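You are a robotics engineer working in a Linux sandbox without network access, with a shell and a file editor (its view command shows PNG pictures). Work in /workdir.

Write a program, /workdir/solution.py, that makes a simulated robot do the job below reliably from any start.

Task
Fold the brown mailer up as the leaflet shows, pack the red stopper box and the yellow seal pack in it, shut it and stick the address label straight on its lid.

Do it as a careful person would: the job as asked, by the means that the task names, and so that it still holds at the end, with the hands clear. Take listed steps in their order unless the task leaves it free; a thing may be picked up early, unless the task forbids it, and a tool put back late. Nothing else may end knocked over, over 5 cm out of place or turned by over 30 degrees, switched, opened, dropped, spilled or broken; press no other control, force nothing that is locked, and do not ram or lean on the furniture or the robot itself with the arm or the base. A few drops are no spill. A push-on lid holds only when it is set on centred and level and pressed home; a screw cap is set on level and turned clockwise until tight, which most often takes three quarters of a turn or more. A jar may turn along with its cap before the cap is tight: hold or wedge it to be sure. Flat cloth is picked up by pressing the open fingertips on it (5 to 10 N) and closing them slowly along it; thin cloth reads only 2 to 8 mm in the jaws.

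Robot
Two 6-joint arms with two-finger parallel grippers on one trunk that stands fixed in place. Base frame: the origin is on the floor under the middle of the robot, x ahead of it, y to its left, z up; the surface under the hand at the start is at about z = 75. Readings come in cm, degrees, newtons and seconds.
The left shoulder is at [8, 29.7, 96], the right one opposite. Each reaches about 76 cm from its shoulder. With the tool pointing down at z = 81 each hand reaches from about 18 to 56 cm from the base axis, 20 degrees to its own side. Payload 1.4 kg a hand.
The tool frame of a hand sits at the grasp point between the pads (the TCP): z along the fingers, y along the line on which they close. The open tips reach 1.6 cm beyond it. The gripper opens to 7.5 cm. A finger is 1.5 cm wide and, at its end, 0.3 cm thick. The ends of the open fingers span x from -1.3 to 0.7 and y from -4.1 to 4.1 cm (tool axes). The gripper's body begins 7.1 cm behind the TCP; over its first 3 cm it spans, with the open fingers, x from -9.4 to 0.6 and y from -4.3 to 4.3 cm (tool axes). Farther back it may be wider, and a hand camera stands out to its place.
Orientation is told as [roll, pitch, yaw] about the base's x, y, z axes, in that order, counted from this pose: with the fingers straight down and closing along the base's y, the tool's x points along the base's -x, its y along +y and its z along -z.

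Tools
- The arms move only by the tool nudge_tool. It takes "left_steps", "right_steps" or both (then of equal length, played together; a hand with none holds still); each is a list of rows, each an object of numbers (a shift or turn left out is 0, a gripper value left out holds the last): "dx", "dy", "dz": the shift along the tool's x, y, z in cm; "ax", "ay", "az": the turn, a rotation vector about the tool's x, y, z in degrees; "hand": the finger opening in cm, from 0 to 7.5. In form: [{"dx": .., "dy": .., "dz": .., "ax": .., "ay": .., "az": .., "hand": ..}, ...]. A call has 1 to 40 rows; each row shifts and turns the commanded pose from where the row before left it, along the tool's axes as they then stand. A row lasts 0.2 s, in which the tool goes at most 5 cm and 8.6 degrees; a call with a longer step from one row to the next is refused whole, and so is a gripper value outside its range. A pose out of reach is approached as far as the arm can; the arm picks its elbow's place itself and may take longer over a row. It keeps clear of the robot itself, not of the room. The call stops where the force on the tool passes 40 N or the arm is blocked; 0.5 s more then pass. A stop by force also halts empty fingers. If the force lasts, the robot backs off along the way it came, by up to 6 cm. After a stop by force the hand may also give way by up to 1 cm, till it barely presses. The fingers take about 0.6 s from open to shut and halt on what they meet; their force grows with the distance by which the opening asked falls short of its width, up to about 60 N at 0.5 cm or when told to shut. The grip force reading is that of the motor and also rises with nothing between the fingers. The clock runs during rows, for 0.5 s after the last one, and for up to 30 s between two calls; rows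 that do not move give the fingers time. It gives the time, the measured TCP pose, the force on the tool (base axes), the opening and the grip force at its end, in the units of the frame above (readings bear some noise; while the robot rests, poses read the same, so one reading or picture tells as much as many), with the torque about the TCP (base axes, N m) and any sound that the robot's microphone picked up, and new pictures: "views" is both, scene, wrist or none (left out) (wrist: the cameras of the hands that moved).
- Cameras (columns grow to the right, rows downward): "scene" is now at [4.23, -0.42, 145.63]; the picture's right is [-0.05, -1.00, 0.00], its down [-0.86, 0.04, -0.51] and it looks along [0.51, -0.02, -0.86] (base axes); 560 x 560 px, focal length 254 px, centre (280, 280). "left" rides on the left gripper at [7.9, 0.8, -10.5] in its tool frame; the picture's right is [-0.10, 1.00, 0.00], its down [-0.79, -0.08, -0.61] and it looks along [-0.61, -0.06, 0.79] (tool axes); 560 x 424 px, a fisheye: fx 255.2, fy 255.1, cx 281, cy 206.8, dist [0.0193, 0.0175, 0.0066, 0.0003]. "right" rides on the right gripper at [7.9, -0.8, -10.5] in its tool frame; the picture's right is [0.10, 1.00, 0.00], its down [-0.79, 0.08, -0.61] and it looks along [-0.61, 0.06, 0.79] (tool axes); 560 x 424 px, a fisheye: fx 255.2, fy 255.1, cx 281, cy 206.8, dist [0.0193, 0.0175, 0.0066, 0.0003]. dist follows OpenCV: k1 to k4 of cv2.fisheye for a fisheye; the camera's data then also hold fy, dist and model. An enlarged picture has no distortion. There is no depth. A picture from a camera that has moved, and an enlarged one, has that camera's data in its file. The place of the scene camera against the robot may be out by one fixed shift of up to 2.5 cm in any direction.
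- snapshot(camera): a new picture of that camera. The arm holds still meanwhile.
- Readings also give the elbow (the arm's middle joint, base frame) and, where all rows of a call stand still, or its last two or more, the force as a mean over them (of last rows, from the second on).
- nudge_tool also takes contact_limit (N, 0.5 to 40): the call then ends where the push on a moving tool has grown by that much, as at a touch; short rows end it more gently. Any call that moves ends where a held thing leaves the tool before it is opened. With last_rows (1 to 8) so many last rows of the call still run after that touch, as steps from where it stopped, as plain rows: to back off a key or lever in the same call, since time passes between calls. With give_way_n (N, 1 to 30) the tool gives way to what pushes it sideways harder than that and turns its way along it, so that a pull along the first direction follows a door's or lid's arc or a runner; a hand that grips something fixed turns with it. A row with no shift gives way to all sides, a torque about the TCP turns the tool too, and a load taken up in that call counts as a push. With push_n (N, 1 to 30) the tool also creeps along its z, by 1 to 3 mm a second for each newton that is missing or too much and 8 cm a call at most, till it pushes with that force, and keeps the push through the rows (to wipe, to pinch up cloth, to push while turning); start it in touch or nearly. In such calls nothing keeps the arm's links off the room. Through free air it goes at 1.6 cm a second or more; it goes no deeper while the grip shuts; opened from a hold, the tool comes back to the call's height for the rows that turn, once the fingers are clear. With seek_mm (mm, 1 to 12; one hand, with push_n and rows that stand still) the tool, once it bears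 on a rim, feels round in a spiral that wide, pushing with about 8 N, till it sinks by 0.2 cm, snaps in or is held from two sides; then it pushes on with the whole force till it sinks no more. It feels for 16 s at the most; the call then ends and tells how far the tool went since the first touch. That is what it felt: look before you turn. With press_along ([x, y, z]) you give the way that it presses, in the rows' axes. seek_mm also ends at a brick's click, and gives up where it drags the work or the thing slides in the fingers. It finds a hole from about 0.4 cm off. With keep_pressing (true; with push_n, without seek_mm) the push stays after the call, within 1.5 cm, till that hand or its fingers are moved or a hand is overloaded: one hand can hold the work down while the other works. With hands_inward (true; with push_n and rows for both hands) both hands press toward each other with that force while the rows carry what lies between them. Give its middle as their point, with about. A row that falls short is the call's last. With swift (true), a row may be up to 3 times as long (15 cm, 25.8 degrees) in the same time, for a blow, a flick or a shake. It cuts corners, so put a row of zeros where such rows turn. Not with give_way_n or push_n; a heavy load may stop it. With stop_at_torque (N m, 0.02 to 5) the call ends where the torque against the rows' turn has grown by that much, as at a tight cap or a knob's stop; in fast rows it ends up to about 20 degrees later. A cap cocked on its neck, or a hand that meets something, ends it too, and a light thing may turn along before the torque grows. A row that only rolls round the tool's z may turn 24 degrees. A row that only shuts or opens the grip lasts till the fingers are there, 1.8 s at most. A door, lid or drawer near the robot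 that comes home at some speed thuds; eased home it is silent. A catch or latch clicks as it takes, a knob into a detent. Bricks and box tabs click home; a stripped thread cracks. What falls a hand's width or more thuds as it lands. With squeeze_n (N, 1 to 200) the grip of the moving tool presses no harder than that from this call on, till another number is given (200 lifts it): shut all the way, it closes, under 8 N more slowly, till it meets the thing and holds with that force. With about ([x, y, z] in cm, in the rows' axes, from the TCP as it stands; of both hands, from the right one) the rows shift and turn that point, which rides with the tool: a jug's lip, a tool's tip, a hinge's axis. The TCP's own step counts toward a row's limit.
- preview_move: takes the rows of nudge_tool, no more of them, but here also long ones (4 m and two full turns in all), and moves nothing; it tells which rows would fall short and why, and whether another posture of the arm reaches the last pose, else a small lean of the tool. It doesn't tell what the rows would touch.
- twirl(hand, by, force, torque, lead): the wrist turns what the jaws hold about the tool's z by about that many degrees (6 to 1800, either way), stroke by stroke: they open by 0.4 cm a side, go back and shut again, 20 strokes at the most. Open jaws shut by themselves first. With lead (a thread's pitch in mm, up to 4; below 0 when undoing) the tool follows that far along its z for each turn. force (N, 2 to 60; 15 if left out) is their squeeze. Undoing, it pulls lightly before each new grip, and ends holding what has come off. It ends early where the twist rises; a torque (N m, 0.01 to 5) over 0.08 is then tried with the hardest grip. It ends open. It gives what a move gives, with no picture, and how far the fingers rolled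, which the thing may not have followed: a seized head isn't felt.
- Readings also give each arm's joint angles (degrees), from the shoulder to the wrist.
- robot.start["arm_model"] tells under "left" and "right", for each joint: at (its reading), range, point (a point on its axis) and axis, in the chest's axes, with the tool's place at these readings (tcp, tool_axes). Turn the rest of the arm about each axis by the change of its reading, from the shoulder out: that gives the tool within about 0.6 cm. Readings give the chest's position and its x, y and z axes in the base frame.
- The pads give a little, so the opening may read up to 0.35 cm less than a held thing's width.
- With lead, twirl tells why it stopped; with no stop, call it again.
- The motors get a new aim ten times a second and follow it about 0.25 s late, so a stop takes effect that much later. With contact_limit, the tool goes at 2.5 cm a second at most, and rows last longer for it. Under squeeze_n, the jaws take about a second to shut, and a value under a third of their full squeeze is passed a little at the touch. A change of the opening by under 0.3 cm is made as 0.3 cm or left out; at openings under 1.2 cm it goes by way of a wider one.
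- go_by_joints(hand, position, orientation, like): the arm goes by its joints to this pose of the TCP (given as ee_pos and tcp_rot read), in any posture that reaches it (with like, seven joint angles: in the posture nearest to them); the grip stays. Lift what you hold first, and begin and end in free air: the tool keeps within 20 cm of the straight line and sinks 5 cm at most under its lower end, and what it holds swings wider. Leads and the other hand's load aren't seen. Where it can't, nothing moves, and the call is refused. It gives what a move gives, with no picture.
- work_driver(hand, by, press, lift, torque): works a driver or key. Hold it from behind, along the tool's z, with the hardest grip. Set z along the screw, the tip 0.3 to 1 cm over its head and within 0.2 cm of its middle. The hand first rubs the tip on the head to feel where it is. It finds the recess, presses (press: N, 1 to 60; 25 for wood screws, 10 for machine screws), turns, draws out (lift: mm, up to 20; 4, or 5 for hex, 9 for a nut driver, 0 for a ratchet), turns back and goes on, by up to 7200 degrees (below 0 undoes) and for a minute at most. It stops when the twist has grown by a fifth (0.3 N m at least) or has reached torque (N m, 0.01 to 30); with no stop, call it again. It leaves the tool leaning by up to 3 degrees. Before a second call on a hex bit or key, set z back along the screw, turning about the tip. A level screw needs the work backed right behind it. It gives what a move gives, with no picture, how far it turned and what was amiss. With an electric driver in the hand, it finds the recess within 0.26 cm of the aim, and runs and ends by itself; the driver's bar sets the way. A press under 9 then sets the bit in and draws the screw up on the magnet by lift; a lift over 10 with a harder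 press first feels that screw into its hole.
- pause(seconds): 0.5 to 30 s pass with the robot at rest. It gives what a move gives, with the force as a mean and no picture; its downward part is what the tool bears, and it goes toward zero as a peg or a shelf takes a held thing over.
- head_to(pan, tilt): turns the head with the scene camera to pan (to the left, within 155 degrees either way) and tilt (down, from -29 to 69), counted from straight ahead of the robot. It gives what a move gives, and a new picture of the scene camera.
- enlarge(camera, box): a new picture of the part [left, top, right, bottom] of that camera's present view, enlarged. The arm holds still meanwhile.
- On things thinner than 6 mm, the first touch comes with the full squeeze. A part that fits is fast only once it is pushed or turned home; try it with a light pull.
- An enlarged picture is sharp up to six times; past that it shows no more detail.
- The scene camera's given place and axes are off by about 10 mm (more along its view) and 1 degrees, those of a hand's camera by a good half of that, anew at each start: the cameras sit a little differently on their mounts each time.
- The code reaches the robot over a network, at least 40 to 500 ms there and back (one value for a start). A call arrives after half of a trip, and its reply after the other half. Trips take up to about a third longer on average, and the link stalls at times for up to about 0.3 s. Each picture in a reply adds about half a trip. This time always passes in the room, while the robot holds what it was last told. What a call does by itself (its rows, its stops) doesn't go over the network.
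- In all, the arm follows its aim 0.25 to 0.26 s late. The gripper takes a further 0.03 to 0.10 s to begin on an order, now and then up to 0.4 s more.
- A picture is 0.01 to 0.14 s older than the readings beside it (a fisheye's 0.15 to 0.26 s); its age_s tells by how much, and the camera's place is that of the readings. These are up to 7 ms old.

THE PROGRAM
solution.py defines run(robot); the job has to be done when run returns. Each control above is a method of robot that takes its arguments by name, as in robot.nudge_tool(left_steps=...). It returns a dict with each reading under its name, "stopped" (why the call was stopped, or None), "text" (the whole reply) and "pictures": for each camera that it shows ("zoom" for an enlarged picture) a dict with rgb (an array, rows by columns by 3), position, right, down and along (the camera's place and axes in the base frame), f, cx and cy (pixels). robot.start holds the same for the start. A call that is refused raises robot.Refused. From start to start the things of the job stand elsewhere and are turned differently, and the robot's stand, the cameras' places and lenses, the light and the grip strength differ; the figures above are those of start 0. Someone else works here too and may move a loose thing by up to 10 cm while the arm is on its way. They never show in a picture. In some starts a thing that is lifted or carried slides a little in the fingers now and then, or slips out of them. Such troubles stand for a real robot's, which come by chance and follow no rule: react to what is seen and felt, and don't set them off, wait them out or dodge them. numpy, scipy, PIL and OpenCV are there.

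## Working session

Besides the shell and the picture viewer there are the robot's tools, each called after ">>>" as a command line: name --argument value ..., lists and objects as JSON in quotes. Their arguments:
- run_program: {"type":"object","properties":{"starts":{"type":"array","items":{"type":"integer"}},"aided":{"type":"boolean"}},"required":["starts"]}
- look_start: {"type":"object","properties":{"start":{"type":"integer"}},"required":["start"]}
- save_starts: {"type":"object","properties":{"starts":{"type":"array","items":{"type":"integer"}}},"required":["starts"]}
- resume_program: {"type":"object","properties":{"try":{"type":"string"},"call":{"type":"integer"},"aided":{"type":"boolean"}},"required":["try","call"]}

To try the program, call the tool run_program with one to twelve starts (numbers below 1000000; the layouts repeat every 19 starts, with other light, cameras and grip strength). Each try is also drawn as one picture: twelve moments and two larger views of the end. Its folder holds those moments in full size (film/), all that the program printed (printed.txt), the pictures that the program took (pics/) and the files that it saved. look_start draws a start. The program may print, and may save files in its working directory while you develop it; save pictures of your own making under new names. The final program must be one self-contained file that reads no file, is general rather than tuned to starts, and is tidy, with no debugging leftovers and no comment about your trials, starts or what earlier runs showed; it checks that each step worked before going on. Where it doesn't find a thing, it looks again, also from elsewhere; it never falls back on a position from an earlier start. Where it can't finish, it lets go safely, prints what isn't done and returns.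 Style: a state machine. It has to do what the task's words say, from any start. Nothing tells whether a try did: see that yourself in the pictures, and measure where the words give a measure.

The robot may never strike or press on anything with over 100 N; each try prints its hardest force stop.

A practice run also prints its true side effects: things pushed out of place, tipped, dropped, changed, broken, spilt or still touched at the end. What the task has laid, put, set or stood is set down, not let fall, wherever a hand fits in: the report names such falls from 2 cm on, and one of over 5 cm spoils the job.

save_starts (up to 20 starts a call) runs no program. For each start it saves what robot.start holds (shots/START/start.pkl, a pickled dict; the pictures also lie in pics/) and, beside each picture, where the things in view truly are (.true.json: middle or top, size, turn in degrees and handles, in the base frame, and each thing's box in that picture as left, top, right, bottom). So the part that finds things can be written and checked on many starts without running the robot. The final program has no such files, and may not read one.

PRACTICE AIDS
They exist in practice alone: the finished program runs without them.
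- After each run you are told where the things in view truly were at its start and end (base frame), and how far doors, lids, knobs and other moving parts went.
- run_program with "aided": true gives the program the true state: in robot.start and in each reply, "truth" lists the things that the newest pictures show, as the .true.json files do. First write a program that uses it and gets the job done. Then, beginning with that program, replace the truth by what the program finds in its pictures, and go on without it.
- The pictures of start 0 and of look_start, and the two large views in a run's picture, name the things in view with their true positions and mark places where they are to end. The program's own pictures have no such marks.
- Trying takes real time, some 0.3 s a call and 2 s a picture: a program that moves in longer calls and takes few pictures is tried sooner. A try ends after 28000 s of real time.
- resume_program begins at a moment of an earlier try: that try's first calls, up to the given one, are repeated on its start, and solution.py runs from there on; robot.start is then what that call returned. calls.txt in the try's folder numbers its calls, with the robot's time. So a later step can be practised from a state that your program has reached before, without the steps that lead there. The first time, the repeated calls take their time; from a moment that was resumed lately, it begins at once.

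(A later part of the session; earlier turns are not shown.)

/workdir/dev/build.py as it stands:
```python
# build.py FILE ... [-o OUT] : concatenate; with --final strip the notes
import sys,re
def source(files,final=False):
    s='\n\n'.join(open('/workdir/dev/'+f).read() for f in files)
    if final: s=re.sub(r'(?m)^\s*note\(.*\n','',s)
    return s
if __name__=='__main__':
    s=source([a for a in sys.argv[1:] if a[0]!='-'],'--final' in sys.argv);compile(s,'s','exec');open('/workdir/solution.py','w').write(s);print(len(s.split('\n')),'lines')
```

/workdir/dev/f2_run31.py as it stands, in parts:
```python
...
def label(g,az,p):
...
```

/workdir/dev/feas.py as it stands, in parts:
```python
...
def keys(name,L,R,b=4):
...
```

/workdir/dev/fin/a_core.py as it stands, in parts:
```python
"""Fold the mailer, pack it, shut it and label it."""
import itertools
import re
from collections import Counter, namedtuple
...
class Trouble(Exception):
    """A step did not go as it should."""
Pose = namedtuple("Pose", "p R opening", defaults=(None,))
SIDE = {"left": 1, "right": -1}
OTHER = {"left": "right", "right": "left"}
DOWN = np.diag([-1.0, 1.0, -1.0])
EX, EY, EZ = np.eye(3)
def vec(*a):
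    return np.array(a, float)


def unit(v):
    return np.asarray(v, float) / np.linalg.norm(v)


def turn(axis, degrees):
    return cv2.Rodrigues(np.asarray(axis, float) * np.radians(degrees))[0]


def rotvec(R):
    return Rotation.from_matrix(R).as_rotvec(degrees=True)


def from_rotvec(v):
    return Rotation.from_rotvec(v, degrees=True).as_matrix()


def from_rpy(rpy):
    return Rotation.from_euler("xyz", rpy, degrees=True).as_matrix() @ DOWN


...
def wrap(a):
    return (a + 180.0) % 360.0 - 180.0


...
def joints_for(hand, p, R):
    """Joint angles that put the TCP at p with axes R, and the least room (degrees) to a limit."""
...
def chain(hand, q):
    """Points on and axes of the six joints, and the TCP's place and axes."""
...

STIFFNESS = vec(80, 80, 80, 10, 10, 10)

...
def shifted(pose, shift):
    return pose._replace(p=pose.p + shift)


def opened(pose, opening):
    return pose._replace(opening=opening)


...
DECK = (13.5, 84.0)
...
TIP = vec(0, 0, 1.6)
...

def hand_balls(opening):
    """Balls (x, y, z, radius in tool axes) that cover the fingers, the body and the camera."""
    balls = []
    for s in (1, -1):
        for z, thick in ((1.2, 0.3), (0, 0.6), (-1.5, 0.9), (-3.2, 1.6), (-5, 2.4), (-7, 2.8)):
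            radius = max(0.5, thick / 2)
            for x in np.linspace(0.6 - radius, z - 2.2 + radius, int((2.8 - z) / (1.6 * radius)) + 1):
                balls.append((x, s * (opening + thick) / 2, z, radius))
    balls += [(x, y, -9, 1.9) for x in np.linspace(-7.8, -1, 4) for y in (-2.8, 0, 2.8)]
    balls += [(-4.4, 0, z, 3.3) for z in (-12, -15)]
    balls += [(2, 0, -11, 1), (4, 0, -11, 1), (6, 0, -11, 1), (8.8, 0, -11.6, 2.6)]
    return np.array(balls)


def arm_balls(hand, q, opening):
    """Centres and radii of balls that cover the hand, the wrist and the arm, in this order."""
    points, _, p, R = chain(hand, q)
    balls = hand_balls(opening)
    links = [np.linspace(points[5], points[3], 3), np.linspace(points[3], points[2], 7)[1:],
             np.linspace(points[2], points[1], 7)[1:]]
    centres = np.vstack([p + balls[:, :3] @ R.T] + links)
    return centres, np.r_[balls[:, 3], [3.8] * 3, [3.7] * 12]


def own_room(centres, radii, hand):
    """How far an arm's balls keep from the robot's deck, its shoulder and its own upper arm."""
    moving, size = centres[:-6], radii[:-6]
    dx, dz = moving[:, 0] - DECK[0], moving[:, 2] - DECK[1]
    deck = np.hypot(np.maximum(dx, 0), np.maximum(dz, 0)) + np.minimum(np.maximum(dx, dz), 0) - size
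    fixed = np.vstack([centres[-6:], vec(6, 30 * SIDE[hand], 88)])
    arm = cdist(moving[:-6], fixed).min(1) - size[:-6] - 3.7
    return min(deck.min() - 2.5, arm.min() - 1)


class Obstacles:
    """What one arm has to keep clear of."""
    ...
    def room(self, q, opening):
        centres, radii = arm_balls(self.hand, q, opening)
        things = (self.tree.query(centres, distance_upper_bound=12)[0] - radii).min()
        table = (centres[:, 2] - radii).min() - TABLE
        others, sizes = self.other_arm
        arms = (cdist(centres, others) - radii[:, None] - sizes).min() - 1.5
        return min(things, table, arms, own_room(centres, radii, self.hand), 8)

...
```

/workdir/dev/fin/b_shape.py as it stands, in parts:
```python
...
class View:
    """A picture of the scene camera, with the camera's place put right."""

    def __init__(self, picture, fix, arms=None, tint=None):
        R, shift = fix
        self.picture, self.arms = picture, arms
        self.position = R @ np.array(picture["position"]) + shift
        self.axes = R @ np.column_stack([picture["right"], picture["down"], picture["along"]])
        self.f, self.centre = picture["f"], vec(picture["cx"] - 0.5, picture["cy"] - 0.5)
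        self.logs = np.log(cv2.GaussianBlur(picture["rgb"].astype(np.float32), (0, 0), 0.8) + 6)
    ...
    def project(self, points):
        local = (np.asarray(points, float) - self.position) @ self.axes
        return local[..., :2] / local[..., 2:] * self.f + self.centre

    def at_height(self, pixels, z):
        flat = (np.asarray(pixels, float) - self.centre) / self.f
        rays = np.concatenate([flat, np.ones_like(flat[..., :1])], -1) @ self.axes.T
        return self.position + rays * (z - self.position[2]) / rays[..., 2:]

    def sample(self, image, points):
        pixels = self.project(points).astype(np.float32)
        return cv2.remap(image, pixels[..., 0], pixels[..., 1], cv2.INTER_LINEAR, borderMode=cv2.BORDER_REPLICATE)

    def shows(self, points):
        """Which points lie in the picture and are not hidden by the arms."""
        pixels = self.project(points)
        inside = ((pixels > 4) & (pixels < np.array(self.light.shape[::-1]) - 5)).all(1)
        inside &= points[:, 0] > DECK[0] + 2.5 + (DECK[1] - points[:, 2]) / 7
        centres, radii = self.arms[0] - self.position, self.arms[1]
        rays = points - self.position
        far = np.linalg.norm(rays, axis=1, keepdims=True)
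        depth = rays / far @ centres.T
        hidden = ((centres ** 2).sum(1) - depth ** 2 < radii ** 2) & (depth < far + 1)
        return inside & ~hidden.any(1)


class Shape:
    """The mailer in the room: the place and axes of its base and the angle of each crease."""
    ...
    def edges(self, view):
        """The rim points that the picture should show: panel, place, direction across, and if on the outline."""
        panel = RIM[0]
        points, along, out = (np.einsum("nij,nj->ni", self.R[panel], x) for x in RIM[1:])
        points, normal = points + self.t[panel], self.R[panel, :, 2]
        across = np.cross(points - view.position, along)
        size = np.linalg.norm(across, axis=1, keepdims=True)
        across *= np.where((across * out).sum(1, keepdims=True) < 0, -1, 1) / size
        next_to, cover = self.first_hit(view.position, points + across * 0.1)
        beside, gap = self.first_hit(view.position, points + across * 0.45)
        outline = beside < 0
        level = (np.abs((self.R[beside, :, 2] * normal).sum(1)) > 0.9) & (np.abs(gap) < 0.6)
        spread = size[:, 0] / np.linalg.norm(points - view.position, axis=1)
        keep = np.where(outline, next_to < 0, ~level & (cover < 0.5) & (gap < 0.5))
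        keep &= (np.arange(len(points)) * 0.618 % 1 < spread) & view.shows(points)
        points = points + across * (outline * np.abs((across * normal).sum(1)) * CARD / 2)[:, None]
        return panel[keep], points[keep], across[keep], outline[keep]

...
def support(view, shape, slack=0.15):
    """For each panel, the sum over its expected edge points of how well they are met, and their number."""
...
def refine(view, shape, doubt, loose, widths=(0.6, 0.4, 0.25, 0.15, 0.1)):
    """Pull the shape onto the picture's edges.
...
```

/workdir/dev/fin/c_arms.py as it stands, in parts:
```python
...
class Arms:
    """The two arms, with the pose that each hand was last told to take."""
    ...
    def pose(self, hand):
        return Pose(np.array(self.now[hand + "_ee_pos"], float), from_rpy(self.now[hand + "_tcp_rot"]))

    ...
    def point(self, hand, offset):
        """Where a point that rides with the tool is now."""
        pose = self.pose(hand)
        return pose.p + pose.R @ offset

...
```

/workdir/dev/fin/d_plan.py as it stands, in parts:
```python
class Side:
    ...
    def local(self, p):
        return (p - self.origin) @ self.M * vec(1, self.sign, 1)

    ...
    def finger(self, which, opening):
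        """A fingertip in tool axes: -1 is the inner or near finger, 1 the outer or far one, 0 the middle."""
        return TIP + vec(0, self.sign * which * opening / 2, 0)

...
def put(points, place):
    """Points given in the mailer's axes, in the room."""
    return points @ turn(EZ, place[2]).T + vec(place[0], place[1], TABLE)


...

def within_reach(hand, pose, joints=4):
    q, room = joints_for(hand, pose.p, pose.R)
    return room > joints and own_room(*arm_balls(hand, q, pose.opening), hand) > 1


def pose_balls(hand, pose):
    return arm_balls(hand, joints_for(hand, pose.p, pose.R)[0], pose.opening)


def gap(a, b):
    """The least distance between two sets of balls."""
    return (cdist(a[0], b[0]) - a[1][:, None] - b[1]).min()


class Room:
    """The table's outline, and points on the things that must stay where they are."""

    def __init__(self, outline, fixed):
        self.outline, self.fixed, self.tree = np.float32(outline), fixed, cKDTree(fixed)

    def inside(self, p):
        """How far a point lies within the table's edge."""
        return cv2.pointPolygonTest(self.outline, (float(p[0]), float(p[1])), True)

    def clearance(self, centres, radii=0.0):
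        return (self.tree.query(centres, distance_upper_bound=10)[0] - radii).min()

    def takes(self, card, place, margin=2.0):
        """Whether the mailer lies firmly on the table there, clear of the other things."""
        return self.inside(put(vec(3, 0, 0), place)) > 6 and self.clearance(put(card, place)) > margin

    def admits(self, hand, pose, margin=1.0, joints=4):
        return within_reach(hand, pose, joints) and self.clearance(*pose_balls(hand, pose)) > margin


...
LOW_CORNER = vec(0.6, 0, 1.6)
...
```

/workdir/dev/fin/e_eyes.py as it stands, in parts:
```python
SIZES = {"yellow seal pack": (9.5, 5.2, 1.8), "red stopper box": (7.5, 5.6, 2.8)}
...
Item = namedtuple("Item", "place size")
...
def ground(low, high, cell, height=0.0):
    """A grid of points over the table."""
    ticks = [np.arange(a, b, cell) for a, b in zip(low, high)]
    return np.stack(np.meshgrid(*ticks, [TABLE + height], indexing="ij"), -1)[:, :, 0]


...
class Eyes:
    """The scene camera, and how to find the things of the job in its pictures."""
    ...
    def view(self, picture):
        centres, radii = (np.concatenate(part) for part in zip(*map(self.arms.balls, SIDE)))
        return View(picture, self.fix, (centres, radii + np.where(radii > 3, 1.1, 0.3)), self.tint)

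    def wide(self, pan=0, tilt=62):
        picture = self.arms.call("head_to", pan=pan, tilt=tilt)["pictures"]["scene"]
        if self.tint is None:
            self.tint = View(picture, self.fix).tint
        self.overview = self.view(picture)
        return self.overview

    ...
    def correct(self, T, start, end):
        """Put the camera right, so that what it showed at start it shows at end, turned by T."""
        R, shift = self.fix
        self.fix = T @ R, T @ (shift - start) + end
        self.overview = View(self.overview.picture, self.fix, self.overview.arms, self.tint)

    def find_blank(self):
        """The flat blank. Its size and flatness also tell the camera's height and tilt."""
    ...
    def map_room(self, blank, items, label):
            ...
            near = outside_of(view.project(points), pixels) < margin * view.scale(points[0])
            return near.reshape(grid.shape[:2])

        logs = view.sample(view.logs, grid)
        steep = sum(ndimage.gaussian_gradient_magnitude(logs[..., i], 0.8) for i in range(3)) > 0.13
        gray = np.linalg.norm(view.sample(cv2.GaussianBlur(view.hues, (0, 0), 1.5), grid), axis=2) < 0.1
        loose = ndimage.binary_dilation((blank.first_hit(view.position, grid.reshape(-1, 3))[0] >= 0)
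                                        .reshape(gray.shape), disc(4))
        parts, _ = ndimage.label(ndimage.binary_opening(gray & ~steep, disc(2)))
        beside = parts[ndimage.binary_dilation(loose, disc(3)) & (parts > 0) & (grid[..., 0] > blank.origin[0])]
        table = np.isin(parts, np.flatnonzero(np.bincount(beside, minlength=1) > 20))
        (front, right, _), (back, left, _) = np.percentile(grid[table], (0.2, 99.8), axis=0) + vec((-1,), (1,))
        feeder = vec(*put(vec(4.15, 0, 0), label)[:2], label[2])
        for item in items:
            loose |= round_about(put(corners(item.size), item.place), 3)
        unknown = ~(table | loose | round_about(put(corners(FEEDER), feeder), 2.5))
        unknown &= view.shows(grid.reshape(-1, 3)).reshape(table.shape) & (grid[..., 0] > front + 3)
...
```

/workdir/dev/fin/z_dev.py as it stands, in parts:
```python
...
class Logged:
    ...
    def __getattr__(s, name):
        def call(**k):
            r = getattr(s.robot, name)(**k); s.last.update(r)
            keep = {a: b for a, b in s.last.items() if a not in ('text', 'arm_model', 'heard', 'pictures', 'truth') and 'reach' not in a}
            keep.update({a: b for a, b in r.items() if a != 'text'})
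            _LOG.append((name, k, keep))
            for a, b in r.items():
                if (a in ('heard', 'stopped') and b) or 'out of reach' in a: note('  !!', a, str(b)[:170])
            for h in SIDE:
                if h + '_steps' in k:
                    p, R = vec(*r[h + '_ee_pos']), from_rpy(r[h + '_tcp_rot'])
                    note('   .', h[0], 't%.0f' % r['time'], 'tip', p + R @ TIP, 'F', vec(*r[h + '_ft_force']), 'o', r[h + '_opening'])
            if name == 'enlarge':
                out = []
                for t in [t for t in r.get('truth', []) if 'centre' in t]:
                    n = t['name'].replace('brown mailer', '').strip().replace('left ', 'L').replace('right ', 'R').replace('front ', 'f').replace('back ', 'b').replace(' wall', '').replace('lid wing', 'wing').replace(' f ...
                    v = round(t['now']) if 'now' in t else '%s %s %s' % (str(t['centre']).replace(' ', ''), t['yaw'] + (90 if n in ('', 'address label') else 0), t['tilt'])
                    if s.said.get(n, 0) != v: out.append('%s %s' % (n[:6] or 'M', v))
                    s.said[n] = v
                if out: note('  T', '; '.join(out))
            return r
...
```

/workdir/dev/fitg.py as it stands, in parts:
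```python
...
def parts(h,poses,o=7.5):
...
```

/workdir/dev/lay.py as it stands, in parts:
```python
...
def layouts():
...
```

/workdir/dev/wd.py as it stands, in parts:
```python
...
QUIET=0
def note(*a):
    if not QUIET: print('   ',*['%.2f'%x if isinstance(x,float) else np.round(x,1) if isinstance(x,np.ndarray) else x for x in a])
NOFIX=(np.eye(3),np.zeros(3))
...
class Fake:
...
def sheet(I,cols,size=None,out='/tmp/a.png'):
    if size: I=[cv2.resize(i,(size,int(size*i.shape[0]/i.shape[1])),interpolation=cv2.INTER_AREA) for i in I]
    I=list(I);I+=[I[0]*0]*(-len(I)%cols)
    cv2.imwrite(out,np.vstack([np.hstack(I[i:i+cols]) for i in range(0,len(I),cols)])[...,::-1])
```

```bash
cd /workdir/dev; python - <<'E'
p='/workdir/dev/fin/b_shape.py';s=open(p).read()
s=s.replace('''    """A picture of the scene camera, with the camera's place put right."""''','''    """A picture, with the camera's place put right."""''')
s=s.replace('''        local = (np.asarray(points, float) - self.position) @ self.axes
        return local[..., :2] / local[..., 2:] * self.f + self.centre
''','''        local = (np.asarray(points, float) - self.position) @ self.axes
        if self.picture.get("model") != "fisheye":
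            return local[..., :2] / local[..., 2:] * self.f + self.centre
        off_axis = np.linalg.norm(local[..., :2], axis=-1, keepdims=True) + 1e-9
        angle = np.arctan2(off_axis, local[..., 2:])
        angle *= np.polyval([*self.picture["dist"][::-1], 1], angle ** 2)
        return local[..., :2] / off_axis * angle * self.f + self.centre
''')
s=s.replace('''        inside &= points[:, 0] > DECK[0] + 2.5 + (DECK[1] - points[:, 2]) / 7
''','''        inside &= points[:, 0] > DECK[0] + 2.5 + (DECK[1] - points[:, 2]) / 7
        inside &= np.linalg.norm(pixels - self.centre, axis=1) < 1.05 * self.f if "dist" in self.picture else True
''')
s=s.replace('''        hidden = ((centres ** 2).sum(1) - depth ** 2 < radii ** 2) & (depth < far + 1)
''','''        hidden = ((centres ** 2).sum(1) - depth ** 2 < radii ** 2) & (depth < far + 1) & (depth > radii + 3)
''')
s=s.replace('''        keep = np.where(outline, next_to < 0, ~level & (cover < 0.5) & (gap < 0.5))
''','''        keep = np.where(outline, next_to < 0, ~level & (cover < 0.5) & (gap < 0.5) & bool(self.angles))
''')
open(p,'w').write(s)
E
python - <<'E'
import pickle,glob
L=pickle.load(open(glob.glob('/workdir/runs/034*/log.pkl')[0],'rb'));print({k:v for k,v in L[2][2]['pictures']['scene'].items() if k!='rgb'}.keys(),L[3][2]['pictures']['zoom'].keys())
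E
cat > /tmp/w3.py <<'E'
exec(open('/workdir/dev/wd.py').read());QUIET=1;np.set_printoptions(suppress=True,linewidth=200)
def apex(V,P):
    corner=P.p+P.R@LOW_CORNER;across=P.R[:,1];up=unit(np.cross(across,corner-V.position));up*=np.sign(up@P.R[:,2])
    a,b=np.meshgrid(np.arange(-2.5,1.5,.04),np.arange(-1.6,1.61,.04),indexing='ij');G=corner+a[...,None]*up+b[...,None]*across
    l=V.sample(V.light,G);dark=l<(np.percentile(l,8)+np.percentile(l,70))/2;parts,_=ndimage.label(dark);finger=parts==np.bincount(parts[0][parts[0]>0]).argmax()
    top=np.flatnonzero(finger.any(1))[-1];return G[top-3:top+1][finger[top-3:top+1]].mean(0)+up*.06,corner
I=[]
for d in sorted(glob.glob('/workdir/runs/03[45]*')):
    L=pickle.load(open(d+'/log.pkl','rb'));r3=L[2][2];m=[t for t in r3['truth'] if t['name']=='brown mailer'][0];T=Shape(vec(*m['centre'][:2],75),turn(EZ,m['yaw']+90),{})
    F=Fake(r3,r3['pictures']['scene']);A=Arms(F);E=Eyes(A);E.wide();F.queue=[L[3][2]];B=E.find_blank();E.correct(T.M@B.M.T,B.origin,T.origin);O={h:[] for h in SIDE};M={h:[] for h in SIDE};Q={h:[] for h in SIDE}
    for i,(n,k,r) in enumerate(L):
        if n!='snapshot': continue
        h=k['camera'];A.now.update(r);pic=r['pictures'][h];P=A.pose(h);V=View(pic,NOFIX,E.view(pic).arms,E.tint)
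        S=refine(V,T,(2,2,1,4,4,4),{},(1.5,1.2,1,.8,.6,.4,.25))[0];S,dd=refine(V,S,(2,2,2,4,4,4),{},(.25,.15,.1,.1));met,cnt=support(V,S).sum(1)
        R=T.M@S.M.T;t=T.origin-R@S.origin;seen,c=apex(V,P);M[h].append((seen-c)@P.R);tcp=R@(P.p+seen-c)+t;O[h].append(tcp-P.p);Q[h].append(met/cnt)
        if len(O[h]) in (2,3,9):
            z=E.view(L[i+1][2]['pictures']['zoom']);wedge=np.array([(x,s*y,zz) for zz,y in ((1.6,0.2),(-1.2,0.7),(-5.9,2.2)) for x in (0.6,zz-2.2) for s in (1,-1)])
            u,v=z.project(A.point(h,TIP)).astype(int);im=cv2.resize(z.picture['rgb'][v-60:v+40,u-50:u+50],None,fx=2,fy=2,interpolation=cv2.INTER_CUBIC);im=np.uint8(255*(im/255.)**.7)
            for col,pp,RR in (((255,0,0),P.p,P.R),((0,255,0),tcp,R@P.R)):
                q=(z.project(pp+wedge@RR.T)-(u-50,v-60)+.5)*2;cv2.polylines(im,[cv2.convexHull(q.astype(np.int32))],True,col)
            I.append(im)
    for h in SIDE: print(d[-8:],h[0],'mount',np.round(np.mean(M[h],0),2),np.round(np.std(M[h],0),2),'tcp off',np.round(np.mean(O[h],0),2),'sd',np.round(np.std(O[h],0),2),'met',np.round(Q[h],1))
sheet(I,6)
E
rm -f /tmp/a.png; python /tmp/w3.py | sed 's/  */ /g'
```

```text
dict_keys(['position', 'right', 'down', 'along', 'f', 'cx', 'cy', 'age_s']) dict_keys(['position', 'right', 'down', 'along', 'f', 'cx', 'cy', 'age_s', 'rgb'])
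start202 l mount [ 0.29 -0.63 0.18] [0.07 0.08 0.05] tcp off [ 0.32 0.26 -0.8 ] sd [0.24 0.28 0.32] met [0.6 0.6 0.6 0.6 0.7 0.6 0.6 0.5 0.6]
start202 r mount [-0.37 -0.59 -0.22] [0.06 0.09 0.03] tcp off [-0.19 0.25 0.4 ] sd [0.33 0.17 0.26] met [0.7 0.7 0.6 0.6 0.6 0.7 0.7 0.6 0.8]
_start28 l mount [-0.3 0.12 -0.18] [0.07 0.07 0.04] tcp off [ 0.07 0.17 -0.33] sd [0.25 0.23 0.15] met [0.4 0.7 0.5 0.6 0.5 0.5 0.6 0.7 0.6]
_start28 r mount [0.01 0.19 0.01] [0.03 0.06 0.02] tcp off [-0.24 0.14 0.27] sd [0.19 0.12 0.14] met [0.6 0.7 0.7 0.6 0.7 0.6 0.8 0.5 0.6]
5_start9 l mount [ 0.18 -0.23 0.11] [0.08 0.05 0.05] tcp off [ 0.37 -0.01 -0.45] sd [0.55 0.41 0.17] met [0.6 0.7 0.6 0.6 0.6 0.2 0.7 0.6 0.7]
5_start9 r mount [-0.09 0.23 -0.05] [0.04 0.07 0.02] tcp off [0. 0.21 0.03] sd [0.18 0.13 0.2 ] met [0.6 0.7 0.6 0.6 0.6 0.5 0.7 0.6 0.7]
```

View /tmp/a.png

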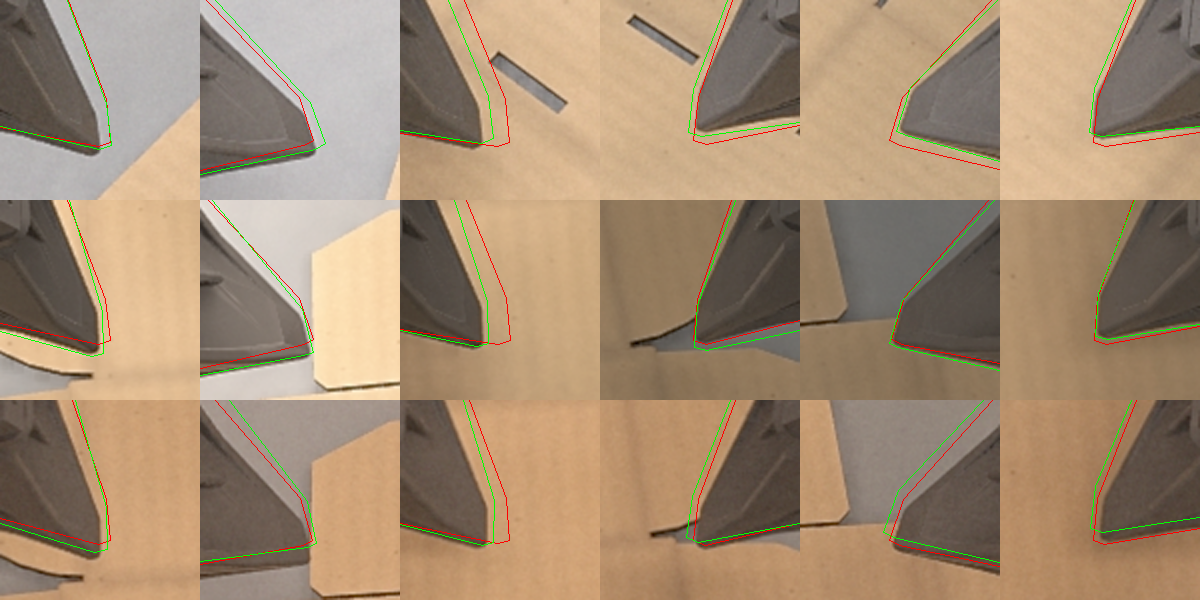

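```bash
cd /workdir/dev; cat feas.py; cat /tmp/t_s1.py
```

```text
from core import *
from guard import body_room,arm_room
exec(open('exp0.py').read());exec(open('f2.py').read())
def ear_grip(f,a,b):
    u,z=arc(4.2,a,-4.0);return (f.p(6.15+u,9.48,z+.12),f.R(0,0,b),0)
def keys(name,L,R,b=4):
    U=8.5;K=[]
    if name=='ears':
        for f in (L,R): K+=[(f.h,x) for x in (f.way((U,5.5,.25),(0,15,b)),f.way((U,5.5,10),(0,15,b)),f.way((U,16.4,0),(0,7,b),7.5,1),f.way((U,16.4,7),(0,7,b),7.5,1),f.way((U,13.6,4),(0,-18,b),7.5,1),f.way((U,16.6,.3),(0,35,b)),f.way((U,5.5,.8),(0,5,b)))]
    if name=='front':
        Q=(90,0,45,20);K=[('left',ear_grip(L,0,25)),('left',about(ear_grip(L,0,25),L.p(13,0,0),turn(L.M@EY,12))),('left',L.way((2.5,2.5,0),(25,20,8))),('left',L.way((2.5,2.5,10),(25,20,8)))]+[('right',R.way(p,Q,7.5,-1)) for p in ((-15,2,7),(-14.5,2,1.1),(-6,2,6),(0,2,1),(-8,2,8))]
    if name=='fears':
        for f in (L,R): K+=[(f.h,x) for x in (ear_pose(f,10,7.5,2.7,10,-1.8),ear_pose(f,10,7.5,2.7,3.8,-1.8),ear_pose(f,90,0),ear_pose(f,160,0),ear_pose(f,90,3,z=9))]
        K+=[('right',ear_grip(R,0,25)),('left',ear_grip(L,0,-2))]
    if name=='back':
        K+=[('left',about(ear_grip(L,0,-2),L.p(6.15,0,0),turn(L.M@-EY,a))) for a in (0,38)]+[('right',ear_grip(R,30,-2))]
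    if name in('lside','rside'):
        f,g=(L,R) if name=='lside' else (R,L)
        K+=[(f.h,x) for x in [f.way((-.5,26,2.5),(0,40,15)),f.way((-.5,27,8),(0,40,15))]+[f.way((-.5,w,z),(0,t,32),o,-1) for w,z,t,o in ((19.7,7.4,42,2),(12,11.3,45,6.7),(8.7,11,45,6.7))]+[f.way((-.5,10,4.4),(0,8,32),5.4,1),f.way((1.5,9.5,1),(0,0,38))]]
        if name=='lside': P=about(ear_grip(R,30,-2),R.p(6.15,0,0),turn(L.M@-EY,58));K+=[('right',P),('right',about(P,R.p(0,9.8,0),turn(EX,12)))]
        else: P=L.way((0,9.5,3),(0,0,32));K+=[('left',P),('left',about(P,L.p(0,9.8,0),turn(EX,-20)))]
    return K
def worst(name,x,y,yaw=0,**k):
    o,M=vec(x,y,75),turn(EZ,yaw);K=keys(name,Frame('left',o,M),Frame('right',o,M),**k)
    return min(min(joints_for(h,P[0],P[1])[1],body_room(h,P[0],P[1])[0]*5) for h,P in K)
if __name__=='__main__':
  for name,k in (('ears',{}),('ears',dict(b=14)),('front',{}),('fears',{}),('back',{}),('lside',{}),('rside',{})):
    print(name,k,' y=',*['%4d'%y for y in range(12,-10,-3)])
    for x in range(45,29,-2):
        r=[worst(name,x,y,**k) for y in range(12,-10,-3)]
        if max(r)>0: print('  x',x,*['%4.0f'%v for v in r])
import sys,os;sys.path.insert(0,'/workdir/dev');os.chdir('/tmp')
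import sim,numpy as np
from lay import layouts
G={};exec(open('/workdir/solution.py').read(),G)
for k in map(int,sys.argv[1:]):
    T=layouts()[k];m=T['brown mailer'];S=sim.Sim(c=m['centre'][:2],yaw=m['yaw']+90,mu=.5,mut=.5);S.shot=lambda *a,**k:None;r0=S.reply
    def reply():
        r=r0();r['truth'].append(T['address label'])
        for h in sim.SIDE: r[h+'_joint angles']=np.insert(np.degrees(S.d.qpos[S.j[h]]),2,0)
        return r
    S.reply=reply;S.start=reply();open('log.txt','w');G['run'](S);print(k,''.join(l for l in open('log.txt') if '   . ' not in l),S.touched())
```

```bash
cd /workdir/dev; cat > fin/c_arms.py <<'E'
def parking(hand):
    return Pose(vec(22, 40 * SIDE[hand], 100), DOWN, 0)


class Arms:
    """The two arms. Poses are true ones: what the motors read is put right by skew and offset."""

    def __init__(self, robot):
        self.robot, self.now, self.clicks = robot, dict(robot.start), 0
        self.skew = {hand: np.zeros(6) for hand in SIDE}
        self.offset = {hand: np.zeros(3) for hand in SIDE}
        self.told = {hand: self.reading(hand) for hand in SIDE}

    def call(self, name, **arguments):
        try:
            reply = getattr(self.robot, name)(**arguments)
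        except self.robot.Refused as refusal:
            raise Trouble(f"the robot refused a call: {refusal}") from refusal
        self.now.update(reply)
        self.clicks += "click" in str(reply.get("heard"))
        return reply

    def reading(self, hand):
        return Pose(np.array(self.now[hand + "_ee_pos"], float), from_rpy(self.now[hand + "_tcp_rot"]))

    def opening(self, hand):
        return self.now[hand + "_opening"]

    def as_true(self, hand, pose, sign=1):
        twist = from_rotvec(sign * self.skew[hand] @ joint_axes(hand, pose))
        return Pose(pose.p + sign * self.offset[hand], twist @ pose.R, pose.opening)

    def as_read(self, hand, pose):
        return self.as_true(hand, pose, -1)

    def pose(self, hand):
        """Where the hand is."""
        return self.as_true(hand, self.reading(hand))

    def aim(self, hand):
        """Where the hand was last told to be."""
        return opened(self.as_true(hand, self.told[hand]), None)

    def point(self, hand, offset):
        """Where a point that rides with the tool is now."""
        pose = self.pose(hand)
        return pose.p + pose.R @ offset

    def balls(self, hand):
        return pose_balls(hand, opened(self.pose(hand), self.opening(hand)))

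    def reaches(self, hand, pose, joints=4):
        """Whether the arm gets there with that many degrees to spare, and clear of the robot itself."""
        q, room = joints_for(hand, *self.as_read(hand, pose)[:2])
        return room > joints and own_room(*arm_balls(hand, q, pose.opening or 0), hand) > 1

    def rows(self, ways, speed, spin):
        """The rows that lead through the poses, and for each row the pose that it heads for."""
        rows, legs, last = {hand: [] for hand in ways}, [], dict(self.told)
        for leg, goals in enumerate(zip(*ways.values())):
            steps = {hand: (goal.p - last[hand].p, rotvec(last[hand].R.T @ goal.R)) for hand, goal in zip(ways, goals)}
            count = int(np.ceil(max(max(1, np.linalg.norm(shift) / speed, np.linalg.norm(angle) / spin)
                                    for shift, angle in steps.values())))
            legs += [leg] * count
            for (hand, (shift, angle)), goal in zip(steps.items(), goals):
                for i in range(count):
                    R = last[hand].R @ from_rotvec(angle * i / count)
                    row = dict(zip(("dx", "dy", "dz", "ax", "ay", "az"), (np.r_[shift @ R, angle] / count).tolist()))
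                    rows[hand].append(row if goal.opening is None else {**row, "hand": float(goal.opening)})
                last[hand] = goal
        return rows, legs

    def play(self, ways, speed, spin, options):
        length = max(map(len, ways.values()))
        ways = {hand: way + way[-1:] * (length - len(way)) for hand, way in ways.items()}
        rows, legs = self.rows(ways, speed, spin)
        for first in range(0, len(legs), 40):
            steps = {hand + "_steps": rows[hand][first:first + 40] for hand in ways}
            reply = self.call("nudge_tool", **steps, **options)
            if any("out of reach" in key for key in reply):
                self.told.update({hand: self.reading(hand) for hand in ways})
                raise Trouble("a pose was out of reach")
            if reply["stopped"]:
                # A stop makes both hands' measured poses their commanded ones.
                meant, self.told = self.told, {hand: self.reading(hand) for hand in SIDE}
                row = re.search(r"row (\d+).*left the tool", reply["stopped"])
                if not row:
                    raise Trouble(reply["stopped"])
                leg = legs[min(first + max(int(row[1]) - 1, 0), len(legs) - 1)]
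                rest = {hand: ways[hand][leg:] if hand in ways else [opened(meant[hand], None)] for hand in SIDE}
                return self.play(rest, speed, spin, {})
        self.told.update({hand: way[-1] for hand, way in ways.items()})

    def move(self, ways, speed=3.0, spin=7.0, **options):
        """Take each hand through its poses, in rows of at most speed (cm) and spin (degrees)."""
        self.play({hand: [self.as_read(hand, pose) for pose in way] for hand, way in ways.items()}, speed, spin, options)

    def go(self, hand, *way, **options):
        self.move({hand: way}, **options)

    def grip(self, hand, opening, squeeze=200):
        """Move the fingers only."""
        self.play({hand: [opened(self.told[hand], opening)]}, 1, 1, {"squeeze_n": squeeze})

    def settle(self, hand, p, rounds=3):
        """Make up for the soft joints until the TCP stands at p. Gives by how much the aim lies off p."""
        for _ in range(rounds):
            error = p - self.pose(hand).p
            size = np.linalg.norm(error)
            if size < 0.25:
                break
            self.go(hand, shifted(self.aim(hand), 0.9 * error * min(1, 3 / size)), speed=0.6)
        return self.aim(hand).p - p

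    def way_to(self, hand, pose, points):
        """Poses that lead through free air to pose, clear of the points and of the other arm."""
        goal, room = joints_for(hand, pose.p, pose.R)
        if room < -6:
            raise Trouble(f"the {hand} hand cannot reach its place")
        start = joints_for(hand, *self.aim(hand)[:2])[0]
        opening = max(self.opening(hand) if pose.opening is None else pose.opening, 0)
        route, tight = Obstacles(hand, points, self.balls(OTHER[hand])).route(start, goal, opening)
        note("route", hand, len(route), round(tight, 1)) if tight > 0.3 or len(route) > 2 else 0
        way = []
        for a, b in zip(route, route[1:]):
            for count in itertools.count(max(1, int(np.abs(b - a).max() / 6))):
                leg = [Pose(*chain(hand, q)[2:], pose.opening) for q in np.linspace(a, b, count + 1)]
                if all(np.linalg.norm(m.p - n.p) < 2.95 and np.linalg.norm(rotvec(m.R.T @ n.R)) < 6.8
                       for m, n in zip(leg, leg[1:])):
                    break
            way += leg[1:]
        return way[:-1] + [pose]
E
python - <<'E'
p='/workdir/dev/fin/a_core.py';s=open(p).read()
s=s.replace('''STIFFNESS = vec''','''def joint_axes(hand, pose):
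    return chain(hand, joints_for(hand, pose.p, pose.R)[0])[1]


STIFFNESS = vec''')
s=s.replace('''def own_room(''','''def pose_balls(hand, pose):
    return arm_balls(hand, joints_for(hand, pose.p, pose.R)[0], pose.opening or 0)


def gap(a, b):
    """The least distance between two sets of balls."""
    return (cdist(a[0], b[0]) - a[1][:, None] - b[1]).min()


def own_room(''')
s=s.replace('''def hand_balls(opening):''','''@functools.lru_cache(maxsize=None)
def hand_balls(opening):''').replace("import itertools\n","import functools\nimport itertools\n")
s=s.replace("    balls = hand_balls(opening)\n","    balls = hand_balls(round(opening, 1))\n")
s=s.replace('''        others, sizes = self.other_arm
        arms = (cdist(centres, others) - radii[:, None] - sizes).min() - 1.5
''','''        arms = gap((centres, radii), self.other_arm) - 1.5
''')
open(p,'w').write(s)
p='/workdir/dev/fin/d_plan.py';s=open(p).read()
a=s.index('def within_reach');b=s.index('class Room')
s=s[:a]+s[b:]
s=s.replace('''    def __init__(self, outline, fixed):
        self.outline, self.fixed, self.tree = np.float32(outline), fixed, cKDTree(fixed)
''','''    def __init__(self, arms, outline, fixed):
        self.arms, self.outline, self.fixed, self.tree = arms, np.float32(outline), fixed, cKDTree(fixed)
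''').replace("return within_reach(hand, pose, joints) and","return self.arms.reaches(hand, pose, joints) and")
open(p,'w').write(s)
E
cat > /tmp/g1.py <<'E'
exec(open('/workdir/dev/wd.py').read());from lay import layouts
L=layouts()
class R0: start={h+k:v for h in SIDE for k,v in (('_ee_pos',[30,25*SIDE[h],99]),('_tcp_rot',[0,0,0]),('_opening',0))}
A=Arms(R0)
def grasps(item,hand):
    length,width,height=item.size
    G=ground((-length/2,.1),(length/2+.01,height+.01),.25)[...,:2].reshape(-1,2);faces=[put(np.c_[G[:,0],np.full(len(G),s*width/2),G[:,1]],item.place) for s in (1,-1)]
    out=[]
    for lean,end,askew,roll,back in itertools.product((30,22,40,10,0,-10,46,52),(0,180),(0,12,-12,22,-22),(0,8,-8),(0,1.5,3,4)):
        M=turn(EZ,item.place[2]+end);R=M@turn(EZ,askew)@turn(EY,-lean)@turn(EX,roll)@DOWN
        tip=put(EZ*(.8+3.3*abs(R[2,1])),item.place)-back*M[:,0];P=Pose(tip-R@TIP,R,7.5)
        if joints_for(hand,P.p,R)[1]<3 or not A.reaches(hand,P,3): continue
        c,r=pose_balls(hand,P);clear=(c[:,2]-r)[-16]-75
        ok=1
        for f in faces:
            x,y,z=((f-P.p)@R).T;inb=(z<1.6)&(x<.6)&(x>z-2.2)
            if inb.sum()<10 or np.abs(y[inb]).max()>3.45: ok=0
        if ok: out.append((abs(lean-30)/10+abs(askew)/8+abs(roll)/4+back/1.5,lean,askew,roll,back,round(clear,1)))
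    return sorted(out)
for k,T in L.items():
    o=[]
    for n in SIZES:
        if n not in T: o.append(n[0]+' unseen');continue
        it=Item(vec(*T[n]['centre'][:2],T[n]['yaw']),SIZES[n]);g=grasps(it,'left');h='L'
        if not g: g=grasps(it,'right');h='R'
        o.append('%s %s %s %d %s'%(n[0],np.round(it.place).astype(int).tolist(),h,len(g),g[0][1:] if g else ''))
    m=T['brown mailer'];print(k,[round(x) for x in m['centre'][:2]],round(wrap(m['yaw']+90)),' | '.join(o).replace('np.float64',''))
E
python /tmp/g1.py
```

```text
0 [40, 8] -18 y [62, 30, -156] L 128 (30, 0, 0, 0, (5.2)) | r [49, 37, -15] L 244 (30, 0, 0, 0, (5.2))
1 [43, 10] 32 y [56, 44, 173] L 143 (30, 0, 0, 0, (5.2)) | r [39, 44, 102] L 372 (30, 0, 0, 0, (5.2))
2 [41, 3] -19 y [39, 33, -15] L 169 (30, 0, 0, 0, (5.2)) | r [24, 29, -47] L 34 (0, 0, 0, 0, (11.4))
3 [44, 2] -112 y [40, 37, 28] L 170 (30, 0, 0, 0, (5.2)) | r [56, 21, -169] L 211 (30, 0, 0, 0, (5.2))
4 [43, 5] -7 y [55, 39, 68] L 185 (30, 0, 0, 0, (5.2)) | r [40, 37, -24] L 246 (30, 0, 0, 0, (5.2))
5 [26, -8] -18 y [36, 28, -163] L 115 (30, 0, 0, 0, (5.2)) | r [47, 13, -14] L 242 (30, 0, 0, 0, (5.2))
6 [38, 3] 5 y [52, 33, 44] L 169 (30, 0, 0, 0, (5.2)) | r [21, 22, 98] R 0 
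7 [36, 0] -20 y [64, 24, 73] L 11 (52, -12, 0, 0, (-0.6)) | r [31, 26, -50] L 199 (30, 0, 0, 0, (5.2))
8 [43, -6] 47 y [63, 30, -147] L 115 (30, 0, 0, 0, (5.2)) | r [46, 30, -48] L 251 (30, 0, 0, 0, (5.2))
9 [36, 0] 5 y [71, 26, 138] L 54 (52, 0, 0, 0, (-0.6)) | r [50, 30, 166] L 245 (30, 0, 0, 0, (5.2))
10 [37, -10] 8 y [43, 25, 5] L 170 (30, 0, 0, 0, (5.2)) | r [48, 14, 151] L 242 (30, 0, 0, 0, (5.2))
11 [33, 12] -6 y [52, 34, 13] L 165 (30, 0, 0, 0, (5.2)) | r [69, 27, -125] L 22 (46, -12, 0, 0, (1.0))
12 [44, -5] -129 y [62, 17, -81] L 61 (30, 12, 0, 0, (5.2)) | r [40, 24, 167] L 246 (30, 0, 0, 0, (5.2))
13 [26, 0] 6 y [24, 38, 120] L 58 (30, 0, 0, 0, (5.2)) | r [43, 38, 179] L 246 (30, 0, 0, 0, (5.2))
14 [30, 0] -7 y [50, 22, 112] L 198 (30, 0, 0, 0, (5.2)) | r [36, 31, 163] L 196 (30, 0, 0, 0, (5.2))
15 [39, 17] 29 y [51, 47, -82] L 238 (30, 0, 0, 0, (5.2)) | r [24, 46, 148] L 77 (22, 0, 0, 0, (7.1))
16 [43, -3] 0 y [66, 36, 152] L 98 (30, 0, 0, 0, (5.2)) | r [48, 33, -5] L 246 (30, 0, 0, 0, (5.2))
17 [41, -3] 9 y [76, 12, -44] L 7 (52, 12, 0, 3, (-0.6)) | r [53, 23, -175] L 229 (30, 0, 0, 0, (5.2))
18 [42, -7] 11 y [47, 26, -67] L 207 (30, 0, 0, 0, (5.2)) | r [58, 18, -168] L 185 (30, 0, 0, 0, (5.2))
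```

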